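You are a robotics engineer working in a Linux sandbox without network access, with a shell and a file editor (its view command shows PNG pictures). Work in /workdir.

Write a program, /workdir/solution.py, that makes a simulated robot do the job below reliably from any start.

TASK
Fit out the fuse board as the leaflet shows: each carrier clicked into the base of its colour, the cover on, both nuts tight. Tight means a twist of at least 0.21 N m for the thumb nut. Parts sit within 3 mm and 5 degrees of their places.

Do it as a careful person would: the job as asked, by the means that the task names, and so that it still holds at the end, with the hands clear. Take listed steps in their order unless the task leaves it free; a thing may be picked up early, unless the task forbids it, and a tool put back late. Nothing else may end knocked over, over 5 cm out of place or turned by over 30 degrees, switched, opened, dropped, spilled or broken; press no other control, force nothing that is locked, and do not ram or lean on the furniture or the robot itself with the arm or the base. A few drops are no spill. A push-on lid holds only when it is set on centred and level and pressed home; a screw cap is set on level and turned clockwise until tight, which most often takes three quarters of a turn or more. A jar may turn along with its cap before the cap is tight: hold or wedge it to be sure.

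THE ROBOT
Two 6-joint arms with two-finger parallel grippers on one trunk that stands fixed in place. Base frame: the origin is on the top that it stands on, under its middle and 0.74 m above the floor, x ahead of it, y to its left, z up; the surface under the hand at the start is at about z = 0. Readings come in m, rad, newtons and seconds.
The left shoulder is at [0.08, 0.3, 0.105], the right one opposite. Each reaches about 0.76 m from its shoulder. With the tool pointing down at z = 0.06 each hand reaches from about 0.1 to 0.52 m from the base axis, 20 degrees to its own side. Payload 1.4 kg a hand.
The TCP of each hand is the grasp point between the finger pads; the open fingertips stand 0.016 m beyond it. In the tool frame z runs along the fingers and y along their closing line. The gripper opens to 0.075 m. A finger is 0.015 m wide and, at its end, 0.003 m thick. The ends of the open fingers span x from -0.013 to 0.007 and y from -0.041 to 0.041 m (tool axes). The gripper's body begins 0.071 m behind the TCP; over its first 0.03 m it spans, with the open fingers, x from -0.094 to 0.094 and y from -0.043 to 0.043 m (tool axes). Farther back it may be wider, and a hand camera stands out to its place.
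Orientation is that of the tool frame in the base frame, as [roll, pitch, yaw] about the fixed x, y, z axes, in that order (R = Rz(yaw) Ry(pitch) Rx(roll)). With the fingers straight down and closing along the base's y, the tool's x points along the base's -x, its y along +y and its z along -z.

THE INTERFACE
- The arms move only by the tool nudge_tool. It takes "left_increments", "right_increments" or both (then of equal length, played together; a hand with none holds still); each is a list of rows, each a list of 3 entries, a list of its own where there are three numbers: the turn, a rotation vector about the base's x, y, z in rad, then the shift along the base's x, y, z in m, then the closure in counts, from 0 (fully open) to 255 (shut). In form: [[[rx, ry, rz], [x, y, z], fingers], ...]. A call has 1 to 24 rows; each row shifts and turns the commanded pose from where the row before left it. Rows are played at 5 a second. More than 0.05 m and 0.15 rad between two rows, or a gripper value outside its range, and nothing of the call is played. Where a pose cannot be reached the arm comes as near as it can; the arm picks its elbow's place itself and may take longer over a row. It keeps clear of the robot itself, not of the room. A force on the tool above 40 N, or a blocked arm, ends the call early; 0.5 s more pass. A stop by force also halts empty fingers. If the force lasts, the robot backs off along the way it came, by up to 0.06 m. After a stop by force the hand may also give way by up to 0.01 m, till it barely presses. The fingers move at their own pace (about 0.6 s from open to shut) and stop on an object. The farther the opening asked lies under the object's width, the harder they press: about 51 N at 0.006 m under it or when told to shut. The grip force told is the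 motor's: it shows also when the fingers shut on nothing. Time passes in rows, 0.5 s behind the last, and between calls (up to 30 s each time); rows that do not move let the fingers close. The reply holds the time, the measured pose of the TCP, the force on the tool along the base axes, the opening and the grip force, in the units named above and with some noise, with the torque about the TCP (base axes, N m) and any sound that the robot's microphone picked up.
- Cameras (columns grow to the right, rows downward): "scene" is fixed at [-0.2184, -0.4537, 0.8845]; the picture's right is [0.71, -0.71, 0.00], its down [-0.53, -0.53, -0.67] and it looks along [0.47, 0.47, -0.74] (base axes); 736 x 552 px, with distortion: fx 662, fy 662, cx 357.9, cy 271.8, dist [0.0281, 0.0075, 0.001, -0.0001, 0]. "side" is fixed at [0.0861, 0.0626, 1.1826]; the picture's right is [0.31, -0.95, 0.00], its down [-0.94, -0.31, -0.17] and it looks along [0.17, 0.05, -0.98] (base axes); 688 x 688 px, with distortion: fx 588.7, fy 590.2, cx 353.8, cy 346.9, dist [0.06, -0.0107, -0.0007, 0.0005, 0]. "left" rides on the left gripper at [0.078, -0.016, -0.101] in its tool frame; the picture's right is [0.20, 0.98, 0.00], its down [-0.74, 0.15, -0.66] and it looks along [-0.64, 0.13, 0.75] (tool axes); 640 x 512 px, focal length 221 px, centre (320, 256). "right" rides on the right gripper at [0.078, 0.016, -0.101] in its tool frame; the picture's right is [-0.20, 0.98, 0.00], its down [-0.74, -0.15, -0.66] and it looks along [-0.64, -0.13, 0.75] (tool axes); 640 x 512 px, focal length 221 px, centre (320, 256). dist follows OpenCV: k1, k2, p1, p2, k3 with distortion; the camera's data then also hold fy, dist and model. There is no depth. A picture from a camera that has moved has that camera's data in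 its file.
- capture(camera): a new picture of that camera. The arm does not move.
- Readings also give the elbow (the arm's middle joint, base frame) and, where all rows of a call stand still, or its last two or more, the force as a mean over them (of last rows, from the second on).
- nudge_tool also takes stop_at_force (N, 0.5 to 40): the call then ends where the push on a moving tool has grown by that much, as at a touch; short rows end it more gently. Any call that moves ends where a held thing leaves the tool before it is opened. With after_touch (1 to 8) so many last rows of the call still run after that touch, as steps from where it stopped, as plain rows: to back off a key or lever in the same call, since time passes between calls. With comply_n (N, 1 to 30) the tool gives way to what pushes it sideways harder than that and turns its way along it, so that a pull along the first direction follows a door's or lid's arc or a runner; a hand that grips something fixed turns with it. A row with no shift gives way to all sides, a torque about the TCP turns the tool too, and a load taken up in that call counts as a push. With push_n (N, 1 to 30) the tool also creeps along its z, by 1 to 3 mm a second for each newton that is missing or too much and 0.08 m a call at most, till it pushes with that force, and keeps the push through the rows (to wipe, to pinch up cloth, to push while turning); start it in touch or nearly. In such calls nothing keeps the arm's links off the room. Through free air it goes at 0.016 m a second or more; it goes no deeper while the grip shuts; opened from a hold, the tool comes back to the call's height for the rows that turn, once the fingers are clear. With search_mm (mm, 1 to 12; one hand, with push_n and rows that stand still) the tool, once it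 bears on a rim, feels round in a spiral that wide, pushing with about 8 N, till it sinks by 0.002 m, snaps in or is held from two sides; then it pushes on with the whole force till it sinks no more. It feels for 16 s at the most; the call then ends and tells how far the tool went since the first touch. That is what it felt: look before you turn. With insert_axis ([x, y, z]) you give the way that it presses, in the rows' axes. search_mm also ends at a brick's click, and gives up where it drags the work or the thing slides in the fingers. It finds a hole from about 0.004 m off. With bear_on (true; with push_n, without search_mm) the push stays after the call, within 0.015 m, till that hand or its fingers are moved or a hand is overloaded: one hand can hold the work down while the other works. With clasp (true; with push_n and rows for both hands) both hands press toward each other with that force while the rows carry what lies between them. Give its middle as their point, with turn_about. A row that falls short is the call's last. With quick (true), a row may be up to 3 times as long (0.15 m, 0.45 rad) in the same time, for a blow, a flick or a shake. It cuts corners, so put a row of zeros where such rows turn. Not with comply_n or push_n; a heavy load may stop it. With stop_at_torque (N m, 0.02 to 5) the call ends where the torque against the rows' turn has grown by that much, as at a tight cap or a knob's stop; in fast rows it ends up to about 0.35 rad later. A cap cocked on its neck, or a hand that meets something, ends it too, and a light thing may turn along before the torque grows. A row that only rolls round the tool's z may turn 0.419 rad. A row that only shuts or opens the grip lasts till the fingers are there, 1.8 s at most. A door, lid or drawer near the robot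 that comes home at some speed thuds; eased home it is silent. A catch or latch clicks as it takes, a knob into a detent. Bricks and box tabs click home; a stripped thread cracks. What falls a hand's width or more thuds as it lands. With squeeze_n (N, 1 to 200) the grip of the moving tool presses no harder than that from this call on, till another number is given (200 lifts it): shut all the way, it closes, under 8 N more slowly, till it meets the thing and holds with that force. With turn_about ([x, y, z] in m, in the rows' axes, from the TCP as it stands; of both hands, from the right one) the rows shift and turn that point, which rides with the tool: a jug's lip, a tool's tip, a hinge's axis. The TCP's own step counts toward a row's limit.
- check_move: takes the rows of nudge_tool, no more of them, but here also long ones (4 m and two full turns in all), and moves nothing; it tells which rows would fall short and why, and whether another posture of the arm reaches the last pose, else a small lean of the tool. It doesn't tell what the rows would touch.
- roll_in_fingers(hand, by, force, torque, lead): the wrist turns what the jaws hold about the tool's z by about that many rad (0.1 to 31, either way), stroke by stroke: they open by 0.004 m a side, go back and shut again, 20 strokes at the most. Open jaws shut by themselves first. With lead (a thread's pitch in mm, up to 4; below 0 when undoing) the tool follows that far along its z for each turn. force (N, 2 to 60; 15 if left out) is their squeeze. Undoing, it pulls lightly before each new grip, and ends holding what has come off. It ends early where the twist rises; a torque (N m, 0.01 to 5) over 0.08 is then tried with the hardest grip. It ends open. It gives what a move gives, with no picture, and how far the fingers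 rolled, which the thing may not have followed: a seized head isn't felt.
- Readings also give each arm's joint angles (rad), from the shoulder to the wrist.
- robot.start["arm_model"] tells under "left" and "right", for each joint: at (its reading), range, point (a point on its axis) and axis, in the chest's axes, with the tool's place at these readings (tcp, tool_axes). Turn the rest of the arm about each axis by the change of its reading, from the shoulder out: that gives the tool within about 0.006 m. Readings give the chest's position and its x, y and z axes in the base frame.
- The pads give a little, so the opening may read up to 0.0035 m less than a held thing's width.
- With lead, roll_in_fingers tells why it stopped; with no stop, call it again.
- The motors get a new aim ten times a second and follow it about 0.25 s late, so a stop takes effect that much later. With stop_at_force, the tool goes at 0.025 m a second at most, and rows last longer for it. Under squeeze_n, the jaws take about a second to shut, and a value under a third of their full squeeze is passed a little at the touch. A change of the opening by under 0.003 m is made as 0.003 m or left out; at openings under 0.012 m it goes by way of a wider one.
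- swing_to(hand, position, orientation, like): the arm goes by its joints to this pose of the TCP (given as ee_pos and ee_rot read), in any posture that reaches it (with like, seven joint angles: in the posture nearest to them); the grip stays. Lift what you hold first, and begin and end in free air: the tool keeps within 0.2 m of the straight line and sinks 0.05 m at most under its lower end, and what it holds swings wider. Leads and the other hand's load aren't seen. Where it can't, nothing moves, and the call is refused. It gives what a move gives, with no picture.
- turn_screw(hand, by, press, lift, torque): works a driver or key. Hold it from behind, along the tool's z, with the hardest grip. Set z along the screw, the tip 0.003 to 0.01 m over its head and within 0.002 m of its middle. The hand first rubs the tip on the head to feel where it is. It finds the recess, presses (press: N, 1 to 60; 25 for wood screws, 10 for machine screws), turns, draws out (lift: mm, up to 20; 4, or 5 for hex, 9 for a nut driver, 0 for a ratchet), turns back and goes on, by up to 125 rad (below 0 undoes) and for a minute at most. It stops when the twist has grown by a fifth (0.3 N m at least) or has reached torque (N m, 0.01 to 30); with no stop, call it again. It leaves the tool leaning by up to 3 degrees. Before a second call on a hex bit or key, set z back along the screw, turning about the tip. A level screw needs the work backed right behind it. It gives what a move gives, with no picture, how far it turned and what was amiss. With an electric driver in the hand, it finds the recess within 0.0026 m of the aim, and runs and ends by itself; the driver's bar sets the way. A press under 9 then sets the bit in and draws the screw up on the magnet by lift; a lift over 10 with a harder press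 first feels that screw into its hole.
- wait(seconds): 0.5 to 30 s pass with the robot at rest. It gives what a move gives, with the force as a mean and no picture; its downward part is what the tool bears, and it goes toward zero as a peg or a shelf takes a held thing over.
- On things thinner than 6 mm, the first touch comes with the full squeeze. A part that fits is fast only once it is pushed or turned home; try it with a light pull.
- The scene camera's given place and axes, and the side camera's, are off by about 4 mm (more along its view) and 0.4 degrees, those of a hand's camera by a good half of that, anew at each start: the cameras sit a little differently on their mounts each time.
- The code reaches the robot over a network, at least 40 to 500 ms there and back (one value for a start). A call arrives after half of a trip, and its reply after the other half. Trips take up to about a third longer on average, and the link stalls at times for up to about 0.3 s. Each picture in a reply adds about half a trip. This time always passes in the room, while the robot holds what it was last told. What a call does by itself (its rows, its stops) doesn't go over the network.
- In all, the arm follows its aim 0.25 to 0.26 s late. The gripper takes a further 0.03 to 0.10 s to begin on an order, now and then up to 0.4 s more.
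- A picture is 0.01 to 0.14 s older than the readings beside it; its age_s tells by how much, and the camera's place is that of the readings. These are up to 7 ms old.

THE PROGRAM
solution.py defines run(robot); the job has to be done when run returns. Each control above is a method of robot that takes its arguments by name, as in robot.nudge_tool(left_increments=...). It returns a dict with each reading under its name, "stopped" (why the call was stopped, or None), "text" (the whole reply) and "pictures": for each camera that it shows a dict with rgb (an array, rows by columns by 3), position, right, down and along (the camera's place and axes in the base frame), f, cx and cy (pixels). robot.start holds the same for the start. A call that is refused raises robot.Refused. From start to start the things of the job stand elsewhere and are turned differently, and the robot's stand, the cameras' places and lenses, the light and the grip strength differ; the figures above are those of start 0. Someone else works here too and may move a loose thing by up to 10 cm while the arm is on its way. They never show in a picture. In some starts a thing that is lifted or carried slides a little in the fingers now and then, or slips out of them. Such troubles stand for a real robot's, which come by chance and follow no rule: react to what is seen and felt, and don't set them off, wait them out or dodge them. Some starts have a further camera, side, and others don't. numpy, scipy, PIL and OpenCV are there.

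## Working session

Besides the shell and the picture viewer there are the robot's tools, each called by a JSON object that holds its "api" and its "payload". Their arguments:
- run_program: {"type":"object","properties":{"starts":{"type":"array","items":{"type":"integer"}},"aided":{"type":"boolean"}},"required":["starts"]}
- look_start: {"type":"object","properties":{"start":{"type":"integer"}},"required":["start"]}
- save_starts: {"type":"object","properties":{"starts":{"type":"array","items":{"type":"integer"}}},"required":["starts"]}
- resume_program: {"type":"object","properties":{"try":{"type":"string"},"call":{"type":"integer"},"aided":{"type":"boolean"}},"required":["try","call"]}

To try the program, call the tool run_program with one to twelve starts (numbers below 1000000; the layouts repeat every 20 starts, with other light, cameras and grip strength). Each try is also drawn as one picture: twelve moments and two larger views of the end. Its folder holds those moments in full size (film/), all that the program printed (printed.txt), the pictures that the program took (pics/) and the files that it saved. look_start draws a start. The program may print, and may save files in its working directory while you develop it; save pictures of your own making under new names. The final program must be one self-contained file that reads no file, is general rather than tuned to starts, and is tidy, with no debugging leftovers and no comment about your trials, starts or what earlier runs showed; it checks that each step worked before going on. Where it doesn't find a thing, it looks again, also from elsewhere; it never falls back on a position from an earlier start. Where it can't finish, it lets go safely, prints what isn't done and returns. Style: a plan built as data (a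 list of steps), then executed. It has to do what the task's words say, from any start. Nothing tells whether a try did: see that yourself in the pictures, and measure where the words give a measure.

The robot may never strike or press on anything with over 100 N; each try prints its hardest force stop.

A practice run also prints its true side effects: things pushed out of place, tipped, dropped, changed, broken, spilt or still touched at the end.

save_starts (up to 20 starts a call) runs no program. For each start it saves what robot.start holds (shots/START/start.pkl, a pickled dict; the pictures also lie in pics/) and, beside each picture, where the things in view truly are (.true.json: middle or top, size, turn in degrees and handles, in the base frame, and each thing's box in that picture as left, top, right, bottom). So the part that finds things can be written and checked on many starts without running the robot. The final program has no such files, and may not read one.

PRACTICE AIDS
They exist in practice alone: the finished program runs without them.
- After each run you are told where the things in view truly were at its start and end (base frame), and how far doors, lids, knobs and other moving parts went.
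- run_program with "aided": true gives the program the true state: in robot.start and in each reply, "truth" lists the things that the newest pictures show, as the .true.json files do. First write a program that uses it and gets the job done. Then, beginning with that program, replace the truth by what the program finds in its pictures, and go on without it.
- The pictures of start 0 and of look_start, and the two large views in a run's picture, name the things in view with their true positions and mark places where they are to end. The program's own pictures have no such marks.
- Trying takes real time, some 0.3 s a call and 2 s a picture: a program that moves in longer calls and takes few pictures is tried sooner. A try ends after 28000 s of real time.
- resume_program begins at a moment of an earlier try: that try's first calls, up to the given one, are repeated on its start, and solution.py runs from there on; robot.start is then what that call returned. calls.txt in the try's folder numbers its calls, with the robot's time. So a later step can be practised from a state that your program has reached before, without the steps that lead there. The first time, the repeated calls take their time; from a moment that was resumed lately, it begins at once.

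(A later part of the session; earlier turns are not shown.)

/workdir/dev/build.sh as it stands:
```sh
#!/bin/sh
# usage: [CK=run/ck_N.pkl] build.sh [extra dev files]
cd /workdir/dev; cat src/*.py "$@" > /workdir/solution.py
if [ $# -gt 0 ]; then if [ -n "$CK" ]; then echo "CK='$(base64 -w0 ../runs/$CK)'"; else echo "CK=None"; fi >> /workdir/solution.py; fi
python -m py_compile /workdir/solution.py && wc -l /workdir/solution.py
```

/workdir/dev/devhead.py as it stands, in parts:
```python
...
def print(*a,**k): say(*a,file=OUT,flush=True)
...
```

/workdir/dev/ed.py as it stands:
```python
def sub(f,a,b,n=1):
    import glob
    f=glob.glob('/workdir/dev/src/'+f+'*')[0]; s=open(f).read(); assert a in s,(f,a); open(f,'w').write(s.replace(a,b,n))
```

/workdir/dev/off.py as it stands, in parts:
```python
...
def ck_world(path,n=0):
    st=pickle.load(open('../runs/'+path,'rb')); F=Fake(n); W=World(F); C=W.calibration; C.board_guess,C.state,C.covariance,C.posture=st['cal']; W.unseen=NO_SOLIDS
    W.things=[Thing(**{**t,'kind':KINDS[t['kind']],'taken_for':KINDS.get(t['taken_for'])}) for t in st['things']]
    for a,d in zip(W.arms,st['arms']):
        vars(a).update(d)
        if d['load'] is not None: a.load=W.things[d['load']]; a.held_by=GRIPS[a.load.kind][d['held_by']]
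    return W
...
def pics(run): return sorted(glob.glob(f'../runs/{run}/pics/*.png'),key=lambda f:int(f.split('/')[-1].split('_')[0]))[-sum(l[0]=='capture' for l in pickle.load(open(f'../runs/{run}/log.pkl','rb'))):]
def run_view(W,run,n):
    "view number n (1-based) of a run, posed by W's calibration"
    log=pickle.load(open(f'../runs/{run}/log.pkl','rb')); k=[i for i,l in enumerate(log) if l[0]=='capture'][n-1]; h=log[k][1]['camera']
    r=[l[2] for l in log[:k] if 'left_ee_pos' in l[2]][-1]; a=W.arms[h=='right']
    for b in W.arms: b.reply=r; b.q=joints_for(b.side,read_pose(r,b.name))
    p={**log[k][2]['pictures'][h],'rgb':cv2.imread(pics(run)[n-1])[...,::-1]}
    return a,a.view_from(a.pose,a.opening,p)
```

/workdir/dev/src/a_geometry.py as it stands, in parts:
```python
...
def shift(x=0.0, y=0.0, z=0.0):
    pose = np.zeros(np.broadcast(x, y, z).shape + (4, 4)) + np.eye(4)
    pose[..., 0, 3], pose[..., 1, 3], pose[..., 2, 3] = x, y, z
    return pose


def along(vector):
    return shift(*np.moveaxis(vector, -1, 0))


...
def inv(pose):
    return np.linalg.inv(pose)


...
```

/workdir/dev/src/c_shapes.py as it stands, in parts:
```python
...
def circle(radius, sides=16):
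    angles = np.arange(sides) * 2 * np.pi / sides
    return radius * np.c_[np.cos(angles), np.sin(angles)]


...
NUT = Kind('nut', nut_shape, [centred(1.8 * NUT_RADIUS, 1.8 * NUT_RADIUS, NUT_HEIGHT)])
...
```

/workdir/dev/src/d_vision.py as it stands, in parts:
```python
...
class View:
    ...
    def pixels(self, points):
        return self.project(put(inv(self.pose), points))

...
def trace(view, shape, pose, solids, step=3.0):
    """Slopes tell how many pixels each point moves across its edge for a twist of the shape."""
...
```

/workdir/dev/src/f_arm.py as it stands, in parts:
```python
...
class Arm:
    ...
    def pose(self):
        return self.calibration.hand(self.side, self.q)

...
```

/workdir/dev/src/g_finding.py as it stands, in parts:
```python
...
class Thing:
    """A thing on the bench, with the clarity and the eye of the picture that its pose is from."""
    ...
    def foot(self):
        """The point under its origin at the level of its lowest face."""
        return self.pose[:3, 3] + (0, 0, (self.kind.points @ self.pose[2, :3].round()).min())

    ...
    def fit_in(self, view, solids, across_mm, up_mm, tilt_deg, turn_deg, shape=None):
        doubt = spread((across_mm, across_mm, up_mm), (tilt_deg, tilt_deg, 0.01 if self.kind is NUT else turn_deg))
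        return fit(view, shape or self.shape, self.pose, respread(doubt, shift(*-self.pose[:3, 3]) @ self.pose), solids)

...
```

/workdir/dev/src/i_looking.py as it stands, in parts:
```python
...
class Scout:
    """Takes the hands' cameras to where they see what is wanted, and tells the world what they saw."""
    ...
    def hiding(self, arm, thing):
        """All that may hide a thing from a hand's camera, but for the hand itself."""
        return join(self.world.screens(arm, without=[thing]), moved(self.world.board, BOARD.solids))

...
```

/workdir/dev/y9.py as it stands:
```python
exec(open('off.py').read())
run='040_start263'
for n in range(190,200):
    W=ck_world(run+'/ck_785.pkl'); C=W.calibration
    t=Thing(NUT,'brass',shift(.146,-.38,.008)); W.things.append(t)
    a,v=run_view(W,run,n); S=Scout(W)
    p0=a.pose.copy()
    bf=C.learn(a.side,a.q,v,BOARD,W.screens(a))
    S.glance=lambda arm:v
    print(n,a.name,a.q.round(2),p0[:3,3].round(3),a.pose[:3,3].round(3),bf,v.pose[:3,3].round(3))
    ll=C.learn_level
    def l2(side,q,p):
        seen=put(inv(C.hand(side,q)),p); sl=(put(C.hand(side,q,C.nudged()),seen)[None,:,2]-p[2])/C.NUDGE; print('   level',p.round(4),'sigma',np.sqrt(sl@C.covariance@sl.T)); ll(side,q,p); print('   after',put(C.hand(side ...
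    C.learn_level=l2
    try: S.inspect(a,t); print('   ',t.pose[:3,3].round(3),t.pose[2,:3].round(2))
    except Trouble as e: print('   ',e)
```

```bash
cd /workdir/dev; cat > y10.py <<'E'
exec(open('off.py').read())
run='040_start263'; ims=[]
for n in (194,195,197,198):
    W=ck_world(run+'/ck_785.pkl'); C=W.calibration
    t=Thing(NUT,'brass',shift(.146,-.38,.008)); W.things.append(t)
    a,v=run_view(W,run,n); S=Scout(W)
    im=cv2.imread(pics(run)[n-1]); c=v.pixels(t.pose[None,:3,3])[0]
    s=6; x0,y0=int(c[0])-40,int(c[1])-40
    crop=cv2.resize(im[y0:y0+80,x0:x0+80],None,fx=s,fy=s,interpolation=cv2.INTER_CUBIC); raw=crop.copy()
    solids=S.hiding(a,t)
    for rise,col in ((0,(0,255,0)),(0.003,(0,0,255))):
        f=replace(t,pose=shift(z=rise)@t.pose).fit_in(v,solids,6,5,2 if rise==0 else 9,5)
        print(n,rise,f.pose[:3,3].round(4),round(f.support,2),f.count,round(f.colour,2),round(f.merit,2))
        tr=trace(v,t.shape,f.pose,solids)
        for p in tr.pixels: cv2.circle(crop,(int((p[0]-x0+.5)*s),int((p[1]-y0+.5)*s)),2,col,-1)
    f=t.fit_in(v,solids,6,1,1,5); print('  tight',f.pose[:3,3].round(4),round(f.support,2),f.count,round(f.colour,2),round(f.merit,2))
    ims.append(np.vstack([raw,crop]))
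cv2.imwrite('/tmp/n.png',np.hstack(ims))
E
python y10.py; sed -n 60,226p src/d_vision.py
```

```text
    def edge_map(self):
        """How clearly an edge runs through each pixel, and which way: gx gx, gx gy, gy gy."""
        smooth = cv2.GaussianBlur(np.log(self.rgb + 25), (0, 0), 1.2)
        gx, gy = cv2.Sobel(smooth, -1, 1, 0) / 8, cv2.Sobel(smooth, -1, 0, 1) / 8
        tensor = np.stack([(gx * gx).sum(2), (gx * gy).sum(2), (gy * gy).sum(2)], -1)
        return tensor / (tensor[..., :1] + tensor[..., 2:] + 0.003)

    def colour_maps(self):
        """For each colour, how surely each pixel has it; the table's wood is the reference for the lighting."""
        rgb = cv2.GaussianBlur(self.rgb, (0, 0), 0.7) / 255
        hsv = cv2.cvtColor(rgb, cv2.COLOR_RGB2HSV)
        hue, saturation, value = (hsv[..., 0] + 60) % 360 - 60, hsv[..., 1], hsv[..., 2]
        wood = (abs(hue - 30) < 12) & (abs(saturation - 0.53) < 0.22) & (value > 0.3)
        wood_hue, wood_saturation, wood_value = np.median(np.r_[hsv[wood][::4], [(30, 0.53, 0.7)] * 500], axis=0)
        golden = hue - wood_hue + 35 * (saturation - wood_saturation)
        chroma = saturation * value
        coloured = ramp(chroma, 0.04, 0.08)
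        least, shade = rgb.min(2), value / wood_value
        grey = ramp(rgb[..., 0] - rgb[..., 2], 0.07, 0.03) * ramp(shade, 0.85, 0.7)
        usual = [cv2.resize(cv2.medianBlur(np.uint8(255 * image[::4, ::4]), 25), tuple(self.size)) / np.float32(255)
                 for image in (least, value)]
        return {
            'cream': ramp(least - usual[0], 0.08, 0.22) * ramp(saturation, 0.5, 0.4),
            'dark': ramp(value / (usual[1] + 0.01), 0.7, 0.45),
            'red': ramp(hue + 22 - 28 * saturation, 9, 4) * ramp(hue, -35, -25) * ramp(chroma, 0.13, 0.2),
            'yellow': ramp(golden, 8, 13) * ramp(hue, 75, 66) * ramp(saturation, 0.2, 0.3) * coloured,
            'brass': ramp(golden, 4, 9) * ramp(hue, 75, 66) * ramp(saturation, 0.2, 0.3) * coloured,
            'green': ramp(hue, 62, 75) * ramp(hue, 185, 170) * ramp(saturation, 0.15, 0.25) * ramp(chroma, 0.03, 0.06),
            'blue': ramp(hue, 190, 200) * ramp(hue, 265, 250) * ramp(saturation, 0.3, 0.42) * coloured,
            'white': ramp(saturation, wood_saturation * 0.62, wood_saturation * 0.42) * ramp(value, 0.3, 0.45),
            'black': np.maximum(grey, ramp(shade, 0.28, 0.2)) * ramp(chroma, 0.145, 0.1),
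        }

    def nearest_edges(self, pixels, normals, reach):
        """For each pixel, how far along its normal the best edge lies, and how strong that is."""
        steps = np.arange(-reach - 1.5, reach + 1.6, 0.5)
        line = pixels[:, None] + normals[:, None] * steps[:, None]
        sideways = (normals[:, ::-1] * (1, -1))[:, None]
        profile = sum(sample(self.rgb, line + k * sideways) for k in (-1, 0, 1)) / 3
        strength, sharpness = (norm(values[:, 4:] - values[:, :-4], axis=2) + norm(values[:, 3:-1] - values[:, 1:-3], axis=2)
                               for values in (profile, profile ** 2))
        strength /= profile.mean((1, 2))[:, None] + 50
        steps, rows = steps[3:-3], np.arange(len(pixels))
        peaks = strength[:, 1:-1] * (strength[:, 1:-1] >= np.maximum(strength[:, :-2], strength[:, 2:]))
        best = ((np.minimum(peaks, 1) + 0.05 * peaks) * np.exp(-0.8 * (steps / reach) ** 2)).argmax(1)
        # Bright sides bleed into dark ones; in squared values, which go as the light, they do not.
        exact = (sharpness[:, 1:-1] * (abs(steps - steps[best, None]) < 0.6)).argmax(1)
        before, middle, after = (sharpness[rows, exact + k] for k in range(3))
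        curve = np.minimum(before - 2 * middle + after, -1e-6)
        return steps[exact] + np.clip(0.25 * (before - after) / curve, -0.4, 0.4), peaks[rows, best]


@dataclass
class Trace:
    """Points along the edges of a shape that a view shows."""
    points: np.ndarray
    pixels: np.ndarray
    normals: np.ndarray
    edge: np.ndarray
    slopes: np.ndarray


def trace(view, shape, pose, solids, step=3.0):
    """Slopes tell how many pixels each point moves across its edge for a twist of the shape."""
    local = inv(view.pose) @ pose
    start, end, face, other = np.swapaxes(shape.edges, 0, 1)
    toward = inv(local)[:3, 3] - (start + end) / 2
    distance = norm(toward, axis=1)
    facing, facing_too = ((toward * normal).sum(1) > 0.03 * distance for normal in (face, other))
    rounded = ((face * other).sum(1) > 0.8) & (abs(face[:, 2] - other[:, 2]) < 0.01) & (face[:, 2] < 0.99)
    visible = np.where(rounded, facing != facing_too, facing | facing_too)
    length = norm(np.cross(end - start, toward), axis=1) / distance ** 2 * view.focal[0]
    counts = np.where(visible, np.clip(length / step, length > 1.5, 100), 0).astype(int)
    edge = np.repeat(np.arange(len(counts)), counts)
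    share = (np.arange(len(edge)) - np.repeat(counts.cumsum() - counts, counts) + 1) / (counts[edge] + 1)
    points = start[edge] + (end - start)[edge] * share[:, None]
    shown = view.shows(put(pose, points), join(solids, moved(pose, grown(shape.solids, -0.7 * MM))))
    points, edge = points[shown], edge[shown]
    seen = put(local, points)
    pixels = view.project(seen)
    along = view.project(put(local, points + (end - start)[edge] * 1e-3)) - pixels
    normals = along[:, ::-1] * (-1, 1) / (norm(along, axis=1, keepdims=True) + 1e-12)
    across = normals * view.focal / seen[:, 2:]
    push = np.c_[across, -(across * seen[:, :2]).sum(1) / seen[:, 2]] @ local[:3, :3]
    return Trace(points, pixels, normals, edge, np.c_[push, np.cross(points, push)])


@dataclass
class Fit:
    """A pose found in a picture; weight and pull are the normal equations of its edges, for a twist of it."""
    pose: np.ndarray
    support: float = 0.0
    count: int = 0
    colour: float = 0.0
    weight: np.ndarray = None
    pull: np.ndarray = None

    @property
    def merit(self):
        return self.support + 0.3 * max(self.colour, 0)


def shown_spots(view, shape, pose, solids):
    """The shape's spots that the view shows, weighted so that the right colour on all of them scores 1."""
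    if shape.colour is None:
        return np.zeros((0, 3)), np.zeros(0)
    eye, points = put(inv(pose), view.pose[:3, 3]), shape.spots[:, :3]
    in_line = (distances(points, shape.solids) > 0.003) & hidden(eye, 2 * points - eye, grown(shape.solids, 2 * MM))
    spots = shape.spots[view.shows(put(pose, points), solids) & ~in_line]
    return spots[:, :3], spots[:, 3] / np.where(spots[:, 3] > 0, (spots[:, 3] > 0).sum(), (spots[:, 3] < 0).sum())


def rough_fit(view, shape, pose, doubt, solids):
    """The twist, in standard deviations, that lays the shape best on the picture: a narrowing random search."""
    edges = trace(view, shape, pose, solids, step=5.0)
    spots, weights = shown_spots(view, shape, pose, solids)
    middle, scatter = np.zeros(doubt.shape[1]), np.eye(doubt.shape[1])
    if len(edges.points) < 8:
        return middle
    nx, ny = edges.normals.T
    match = np.c_[nx * nx - 0.35, 2 * nx * ny, ny * ny - 0.35] / len(nx)
    random, best = np.random.default_rng(0), middle
    for _ in range(10):
        unsure = np.median(norm(edges.slopes @ doubt @ scatter, axis=1))
        if unsure < 0.7:
            break
        blur = np.clip(0.4 * unsure, 0.5, 5)
        tries = middle + 1.2 * random.normal(size=(int(np.clip(250 * unsure, 400, 1500)), len(middle))) @ scatter.T
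        tries[0] = best
        poses = inv(view.pose) @ pose @ twist(tries @ doubt.T)
        on_edges = sample(cv2.GaussianBlur(view.edge_map, (0, 0), blur), view.project(put(poses, edges.points)))
        rating = 2 * np.einsum('tpk,pk->t', on_edges, match) - 0.002 * (tries ** 2).sum(1)
        if len(spots) and not shape.pale:
            colour = cv2.GaussianBlur(view.colour_maps[shape.colour], (0, 0), blur)
            rating += sample(colour, view.project(put(poses, spots))) @ weights
        leaders = tries[np.argsort(-rating)[:len(tries) // 25]]
        best, middle = leaders[0], leaders.mean(0)
        scatter = np.linalg.cholesky(0.85 * np.atleast_2d(np.cov(leaders.T)) + 0.1 * scatter @ scatter.T)
    return best


def fit(view, shape, pose, doubt, solids=NO_SOLIDS, search=True):
    """Lay a shape's edges on those of a picture, starting from a pose that is only this unsure."""
    amount = rough_fit(view, shape, pose, doubt, solids) if search else np.zeros(doubt.shape[1])
    for reach in (3.5, 2.5, 2.0, 1.5):
        found = pose @ twist(doubt @ amount)
        edges = trace(view, shape, found, solids)
        if len(edges.points) < 8:
            return Fit(pose)
        offsets, strength = view.nearest_edges(edges.pixels, edges.normals, reach)
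        trust = np.clip(strength / 0.3, 0, 1) ** 2 / 0.3 ** 2 / np.maximum(1, np.bincount(edges.edge)[edges.edge] / 5)
        slopes, step = edges.slopes @ doubt, np.zeros(len(amount))
        for _ in range(4):
            weights = trust / (1 + ((offsets - slopes @ step) / (0.35 * reach)) ** 2) ** 1.5
            step = np.linalg.solve((slopes.T * weights) @ slopes + np.eye(len(step)),
                                   (slopes.T * weights) @ offsets - amount)
        amount = amount + step
    left = offsets - slopes @ step
    support = np.mean(np.clip(strength / 0.25, 0, 1) * np.exp(-(left / 1.0) ** 2))
    weighted = edges.slopes.T * weights
    found = pose @ twist(doubt @ amount)
    spots, shares = shown_spots(view, shape, found, solids)
    colour = sample(view.colour_maps[shape.colour], view.pixels(put(found, spots))) @ shares if len(spots) else 0.0
    return Fit(found, support, len(left), colour, weighted @ edges.slopes, weighted @ left)
Traceback (most recent call last):
  File "/workdir/dev/y10.py", line 9, in <module>
    crop=cv2.resize(im[y0:y0+80,x0:x0+80],None,fx=s,fy=s,interpolation=cv2.INTER_CUBIC); raw=crop.copy()
cv2.error: OpenCV(4.12.0) /io/opencv/modules/imgproc/src/resize.cpp:4208: error: (-215:Assertion failed) !ssize.empty() in function 'resize'
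```

View /tmp/n.png

```text
The path /tmp/n.png does not exist. Please provide a valid path.
```

```bash
cd /workdir/dev; sed -i 's/im=cv2.imread(pics(run)\[n-1\]); c=v.pixels(t.pose\[None,:3,3\])\[0\]/im=cv2.copyMakeBorder(cv2.imread(pics(run)[n-1]),0,60,0,60,0); c=v.pixels(t.pose[None,:3,3])[0]; print(c)/; s/x0,y0=int(c\[0\])-40,int(c\[1\])-40/x0,y0=max(int(c[0])-40,0),max(int(c[1])-40,0)/' y10.py; python y10.py
```

```text
[362.5065  28.6297]
194 0 [ 0.1461 -0.3799  0.0088] 0.76 57 1.0 1.06
194 0.003 [ 0.1461 -0.3801  0.0086] 0.75 57 1.0 1.05
  tight [ 0.1462 -0.3799  0.0085] 0.75 57 1.0 1.05
[321.2052 197.9597]
195 0 [ 0.1453 -0.3801 -0.004 ] 0.71 58 1.0 1.01
195 0.003 [ 0.1449 -0.3785  0.    ] 0.67 68 1.0 0.97
  tight [ 0.1458 -0.3784  0.0072] 0.64 63 1.0 0.94
[408.1663  68.4692]
197 0 [ 0.1457 -0.3788  0.0086] 0.65 69 1.0 0.95
197 0.003 [ 0.1419 -0.3737 -0.0071] 0.57 68 1.0 0.87
  tight [ 0.1459 -0.3793  0.0092] 0.67 69 1.0 0.97
[284.1189 109.02  ]
198 0 [ 0.147  -0.3807  0.0087] 0.71 72 1.0 1.01
198 0.003 [ 0.1471 -0.3807  0.0087] 0.71 72 1.0 1.01
  tight [ 0.1469 -0.3807  0.0086] 0.71 72 1.0 1.01
```

View /tmp/n.png

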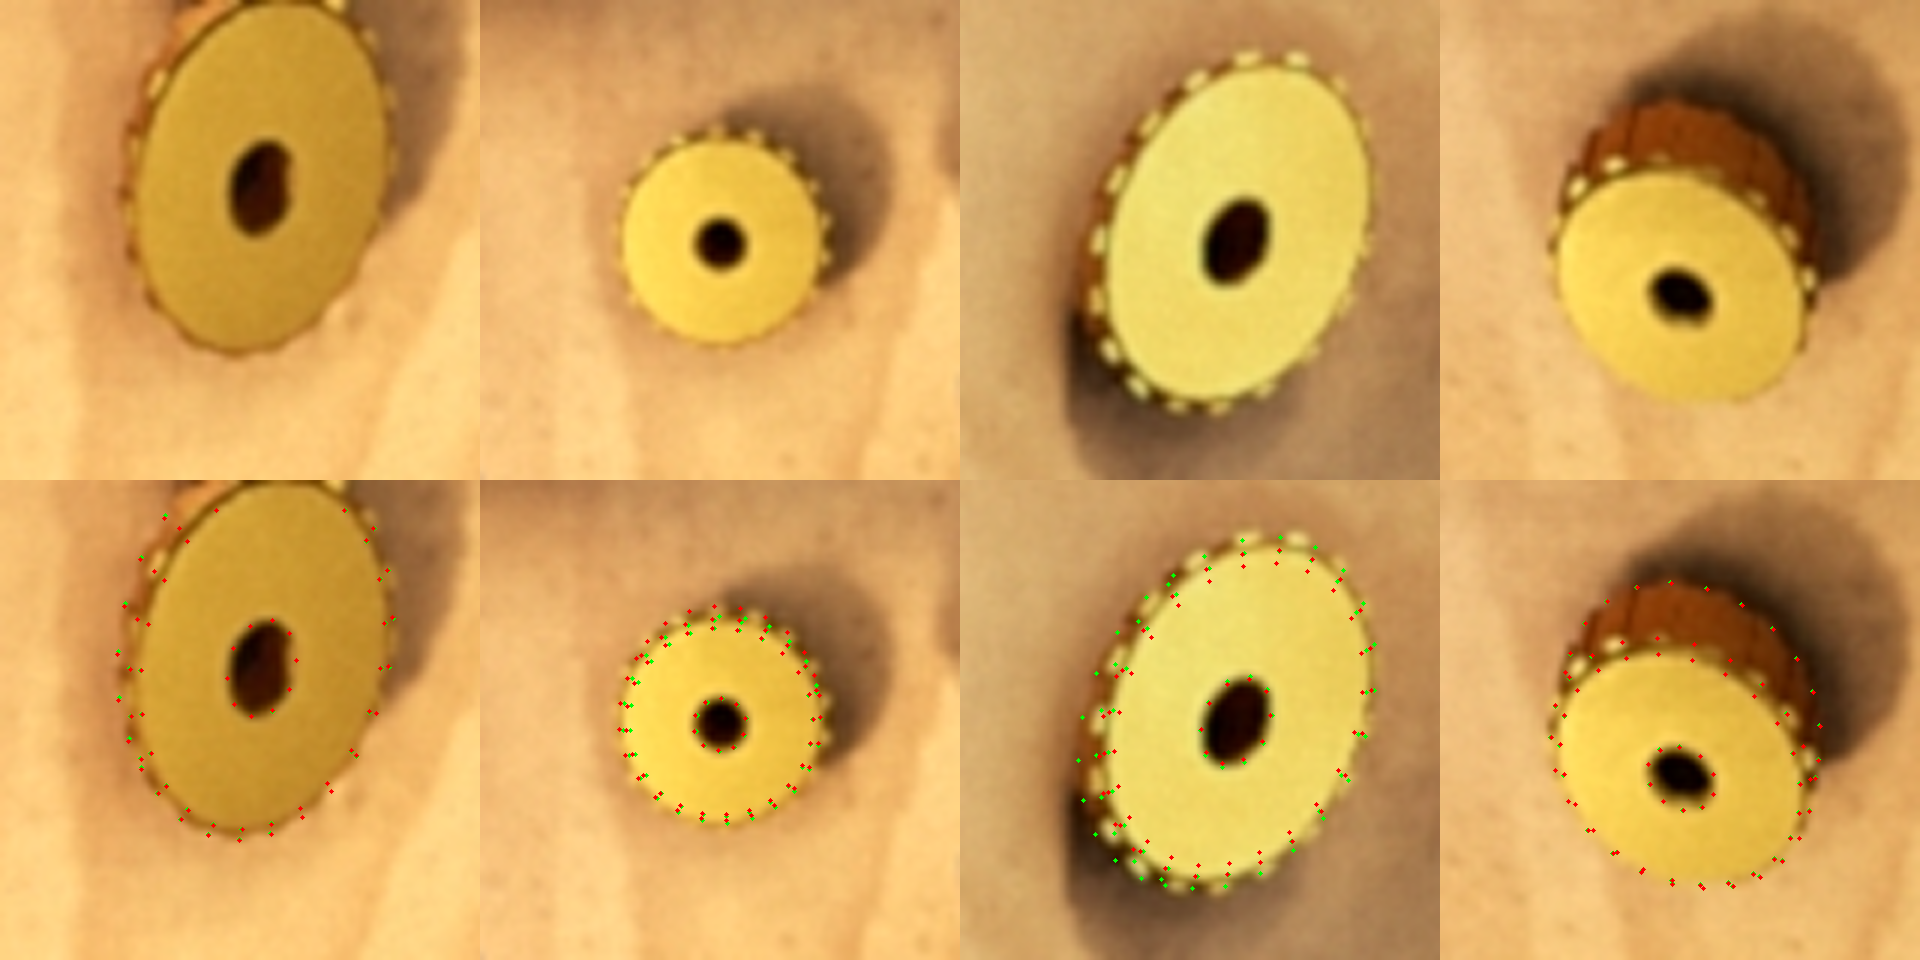

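```bash
cd /workdir/dev; cp src_bak5/e_calibration.py src_bak5/i_looking.py src/; python - <<'E'
from ed import sub
sub('i_','''                thing.pose, view.pose = arm.pose @ inv(hand) @ [thing.pose, view.pose]
''','''                thing.pose, view.pose = arm.pose @ inv(hand) @ [thing.pose, view.pose]
            thing.pose = along(ray * max(-thing.foot[2], 0) / ray[2]) @ thing.pose
''')
E
./build.sh; python y9.py | tail -22; diff -r src src_bak5; cat src/f_arm.py
```

```text
2310 /workdir/solution.py
   after [ 0.146  -0.3797  0.0008]
    [ 0.146 -0.38   0.009] [-0.02 -0.    1.  ]
195 right [-0.97 -0.08  2.13  1.36 -0.09  0.28] [ 0.153 -0.397  0.092] [ 0.153 -0.397  0.092] False [ 0.158 -0.349  0.213]
   level [ 0.1449 -0.3809 -0.0145] sigma [[0.001]]
   after [ 0.1449 -0.3809 -0.0145]
    [ 0.146 -0.379  0.008] [-0.02 -0.05  1.  ]
196 right [-0.92 -0.35  2.17  1.11 -0.29 -1.  ] [ 0.183 -0.455  0.104] [ 0.183 -0.456  0.104] True [ 0.073 -0.448  0.173]
   level [ 0.1476 -0.3793  0.002 ] sigma [[0.0006]]
   after [ 0.1477 -0.3793  0.0018]
    [ 0.148 -0.379  0.01 ] [-0.  0.  1.]
197 right [-0.22 -0.1   1.99  1.25  0.05 -0.95] [ 0.251 -0.397  0.109] [ 0.253 -0.397  0.11 ] True [ 0.184 -0.431  0.215]
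   level [ 0.146  -0.3743 -0.0135] sigma [[0.0007]]
   after [ 0.146  -0.3743 -0.0135]
    [ 0.149 -0.378  0.008] [ 0.02 -0.    1.  ]
198 right [-0.25 -0.52  2.27  1.23  0.48  0.91] [ 0.183 -0.385  0.111] [ 0.183 -0.385  0.111] False [ 0.174 -0.265  0.161]
   level [ 0.147  -0.3807  0.0007] sigma [[0.0011]]
   after [ 0.1469 -0.3806  0.0005]
    [ 0.147 -0.381  0.009] [-0.   -0.02  1.  ]
199 right [-0.86 -0.49  2.17  1.15 -0.02 -0.31] [ 0.156 -0.437  0.125] [ 0.156 -0.437  0.125] False [ 0.083 -0.362  0.202]
   level [ 0.1468 -0.379   0.0001] sigma [[0.0011]]
   after [ 0.1468 -0.379   0.0001]
    [ 0.147 -0.379  0.008] [-0.02 -0.02  1.  ]
diff -r src/i_looking.py src_bak5/i_looking.py
60d59
<             thing.pose = along(ray * max(-thing.foot[2], 0) / ray[2]) @ thing.pose
diff -r src/k_handling.py src_bak5/k_handling.py
72d71
<         thing.clarity = min(thing.clarity, 0.5)

# ---------------------------------------------------------------------------- moving an arm

class Trouble(Exception):
    """A step went wrong; it may be tried again."""


def read_pose(reply, name):
    pose = shift(*reply[f'{name}_ee_pos'])
    pose[:3, :3] = Rotation.from_euler('xyz', reply[f'{name}_ee_rot']).as_matrix()
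    return pose


class Arm:
    """One arm. Goals are true poses; the aim is what the motors were last told, which friction keeps ahead."""
    BACKLASH = np.array([0.14, 0, 0, 0, 0.08, 0.06]) * DEG
    FRICTION = np.array([0.35, 0.58, 0.52, 0.55, 0.5, 0.36]) * DEG
    STICKING = 0.17 * DEG
    GENTLE_STEP = 0.04
    STIFFNESS = np.array([80, 80, 80, 10, 10, 10])

    def __init__(self, robot, name, calibration):
        self.robot, self.name, self.side, self.calibration = robot, name, SIDES[name], calibration
        self.reply = robot.start
        self.aim, self.aim_known = read_pose(self.reply, name), False
        self.mount = self.find_mount(robot.start['pictures'][name])
        self.q = joints_for(self.side, self.aim)
        self.parked = posture(self.side, -10 * DEG, 0.2, 0.2, 22 * DEG)
        self.told, self.drag, self.bias = np.array([self.q, np.zeros(6)]), np.zeros(6), np.zeros(6)
        self.closure = self.tries = 0
        self.load = self.hold = self.held_by = None
        self.heard = ''

    @property
    def pose(self):
        return self.calibration.hand(self.side, self.q)

    @property
    def opening(self):
        return self.reply[f'{self.name}_width']

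    @property
    def holds_on(self):
        return self.opening > self.held_by.width - 0.006

    def find_mount(self, picture):
        """The camera's pose on the tool: as it is given, corrected by where the fingers show."""
        given = inv(self.aim) @ camera_pose(picture)
        fingers = fit(View(picture, given), fingers_shape(self.opening), np.eye(4), spread(2.3, 0.25))
        return inv(fingers.pose) @ given if fingers.support > 0.6 else given

    def solids(self, q=None):
        q = self.q if q is None else q
        offsets, seat = self.calibration.errors(self.side, q)
        return arm_solids(self.side, q + offsets, self.opening, seat)

    def load_balls(self):
        return self.load.kind.balls(self.hold) if self.load else NO_BALLS

    def call(self, control, **arguments):
        self.reply = getattr(self.robot, control)(**arguments)
        self.heard += self.reply['text']
        motors = joints_for(self.side, read_pose(self.reply, self.name))
        self.q = np.clip(self.q, motors - self.BACKLASH, motors + self.BACKLASH)
        self.carry_load()
        return self.reply

    def carry_load(self):
        if self.load:
            self.load.pose = self.pose @ self.hold

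    def find_aim(self):
        """After a stop the aim is only roughly known: set it anew, to where the hand is."""
        if not self.aim_known:
            try:
                here = read_pose(self.reply, self.name)
                self.call('swing_to', hand=self.name, position=list(self.reply[f'{self.name}_ee_pos']),
                          orientation=list(self.reply[f'{self.name}_ee_rot']),
                          like=list(self.reply[f'{self.name}_joint angles']))
                self.aim, self.aim_known = here, True
            except self.robot.Refused:
                pass

    def send(self, aims, **options):
        """Play these aims as rows; tells whether all of them were played."""
        rows, previous = [], self.aim
        for aim in aims:
            step = aim[:3, 3] - previous[:3, 3]
            spin = Rotation.from_matrix(aim[:3, :3] @ previous[:3, :3].T).as_rotvec()
            count = int(max(norm(step) / 0.048, norm(spin) / 0.145)) + 1
            rows += [[list(spin / count), list(step / count), self.closure]] * count
            previous = aim
        for first in range(0, len(rows), 24):
            reply = self.call('nudge_tool', **{f'{self.name}_increments': rows[first:first + 24]}, **options)
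            if reply['stopped'] or 'out of reach' in reply['text']:
                self.aim, self.aim_known = read_pose(reply, self.name), False
                return False
        self.aim = previous
        if 'push_n' in options or 'comply_n' in options:
            self.aim, self.aim_known = read_pose(self.reply, self.name), False
        return True

    def follow(self, path, leans=np.zeros((1, 6)), **options):
        """Go through these joint readings, each joint's aim ahead by its friction, and by its lean if it is to push."""
        if not np.isfinite(path).all():
            raise Trouble('a pose is out of reach')
        aims, self.told = [], np.array([path[-1], leans[-1]])
        for q, step in zip(path + leans, np.diff(path, axis=0, prepend=[self.q])):
            self.drag = np.clip(self.drag + step / self.STICKING, -1, 1)
            aims.append(np.clip(q + self.bias + self.drag * self.FRICTION, LOWEST - 0.1, HIGHEST + 0.02))
        return self.send(tool_pose(self.side, np.array(aims)), **options)

    def straight_to(self, goal, pace):
        """The joint readings on a straight way, by so much a row at the most."""
        distance, angle = gap(self.pose, goal)
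        return self.calibration.readings_for(self.side, line(self.pose, goal, int(max(distance, angle / 4) / pace) + 1))

    def run_free(self, path, **options):
        """Follow a path where nothing should be in the way, and learn from where it ends."""
        if self.follow(path, **options):
            self.bias = np.clip(self.bias + 0.2 * (path[-1] - self.q), -DEG, DEG)
        elif self.reply['stopped'] or gap(*tool_pose(self.side, np.array([path[-1], self.q])))[0] > 0.008:
            raise Trouble(f'the {self.name} hand was stopped')
        else:
            self.find_aim()

    def move(self, goal, pace=0.02, **options):
        self.run_free(self.straight_to(goal, pace), **options)

    def glide(self, goal):
        """Go to these joint readings by the joints, easing off and in."""
        tips = tool_pose(self.side, np.linspace(self.q, goal, 9))
        distance, angle = (steps.sum() for steps in gap(tips[:-1], tips[1:]))
        count = min(int(max(distance / 0.03, angle / 0.09, abs(goal - self.q).max() / 0.09)) + 2, 48)
        shares = (1 - np.cos(np.arange(1, count + 1) * np.pi / count)) / 2
        self.bias *= 0.3
        self.run_free(self.q + shares[:, None] * (goal - self.q))

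    def lift(self, height):
        """Go straight up, as far as that is within reach."""
        path = self.straight_to(shift(z=height) @ self.pose, 0.008)
        self.run_free(np.r_[[self.q], path[slack(path) > -0.02]])

    def settle(self, goal, within=1.2 * MM, tries=3):
        for _ in range(tries):
            distance, angle = gap(self.pose, goal)
            if distance < within and angle < 8 * within:
                break
            self.move(goal, pace=0.008)

    def press(self, stages, **options):
        """Use the soft joints as a spring. A stage is a pose, the force to push with, its point, and so many rows."""
        rows = [self.told]
        for goal, force, point, count in stages:
            q = self.calibration.readings_for(self.side, goal)
            links = link_poses(self.side, q)
            lean = joint_torques(links, put(links[-1] @ inv(goal), point), force) / self.STIFFNESS
            count = max(count, np.nan_to_num(abs(q - rows[-1][0]).max() / self.GENTLE_STEP))
            rows += list(np.linspace(rows[-1], (q, lean), int(count) + 1)[1:])
        return self.follow(*np.swapaxes(rows[1:], 0, 1), **options)

    def relax(self):
        """Stop pushing, and stay."""
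        self.find_aim()
        self.drag *= 0
        self.follow(np.array([self.q]))

    def grip(self, opening, force=None):
        """Open to this width or, with a force, close on what lies between the fingers."""
        self.closure = int(np.clip(round(255 * (1 - opening / FULL_OPENING)), 0, 255))
        self.send([self.aim], squeeze_n=force or 200)

    def view_from(self, pose, opening, picture=None):
        """What the hand's camera takes in with the tool at this pose."""
        own_solids = moved(inv(self.mount), grown(hand_solids(opening), 2 * MM))
        return View(picture or self.robot.start['pictures'][self.name], pose @ self.mount, own_solids)

    def picture(self):
        return self.view_from(self.pose, self.opening, self.robot.capture(camera=self.name)['pictures'][self.name])
```

```bash
cd /workdir; head -40 solution.py; python -m pyflakes solution.py 2>&1 | head; grep -n -i "truth\|open(\|pickle\|CK\b\|debug\|start [0-9]" solution.py | head; awk 'length>135' solution.py | wc -l
```

```text
"""Fit out the fuse board: six bases, six carriers, the cover and two thumb nuts.

Poses are 4 x 4 matrices in the robot's base frame, in metres and radians. Most helpers take
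whole arrays of poses or joint angles as well.
"""
import contextlib
import functools
import itertools
from dataclasses import dataclass, field, replace

import cv2
import numpy as np
from scipy.sparse.csgraph import dijkstra
from scipy.spatial.transform import Rotation

MM = 1e-3
DEG = np.pi / 180
norm = np.linalg.norm


# ---------------------------------------------------------------------------- poses

def shift(x=0.0, y=0.0, z=0.0):
    pose = np.zeros(np.broadcast(x, y, z).shape + (4, 4)) + np.eye(4)
    pose[..., 0, 3], pose[..., 1, 3], pose[..., 2, 3] = x, y, z
    return pose


def along(vector):
    return shift(*np.moveaxis(vector, -1, 0))


def turn(axis, angle):
    i, j = {'x': (1, 2), 'y': (2, 0), 'z': (0, 1)}[axis]
    pose = np.zeros(np.shape(angle) + (4, 4)) + np.eye(4)
    pose[..., i, i] = pose[..., j, j] = np.cos(angle)
    pose[..., j, i], pose[..., i, j] = np.sin(angle), -np.sin(angle)
    return pose


python3.13: No module named pyflakes
104:    return np.vstack([(shifts @ pose[:3, :3]).T, (turns @ pose[:3, :3]).T])
173:    grid = np.stack(np.meshgrid(*ticks, indexing='ij'), -1)
192:# Cuts through a finger, from its tip back: z, the x of its back edge, its thickness.
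230:    return np.stack([swing, lift, elbow, dip - lift - elbow, np.arcsin(np.clip(-across[..., 2], -1, 1)),
240:def slack(q):
247:    axes = np.stack([link[..., :3, 'xyz'.index(axis)] for link, (_, axis) in zip(links, LINKS)])
248:    levers = point - np.stack(links[:6])[..., :3, 3]
263:        back, outer = (back1 - back0) / (z1 - z0), (thick1 - thick0) / (z1 - z0)
264:        planes[0, 0] = -1, 0, back, back0 - back * z0
282:        back, thick = (np.interp(z, cuts[:, 0], cuts[:, k]) for k in (1, 2))
0
```

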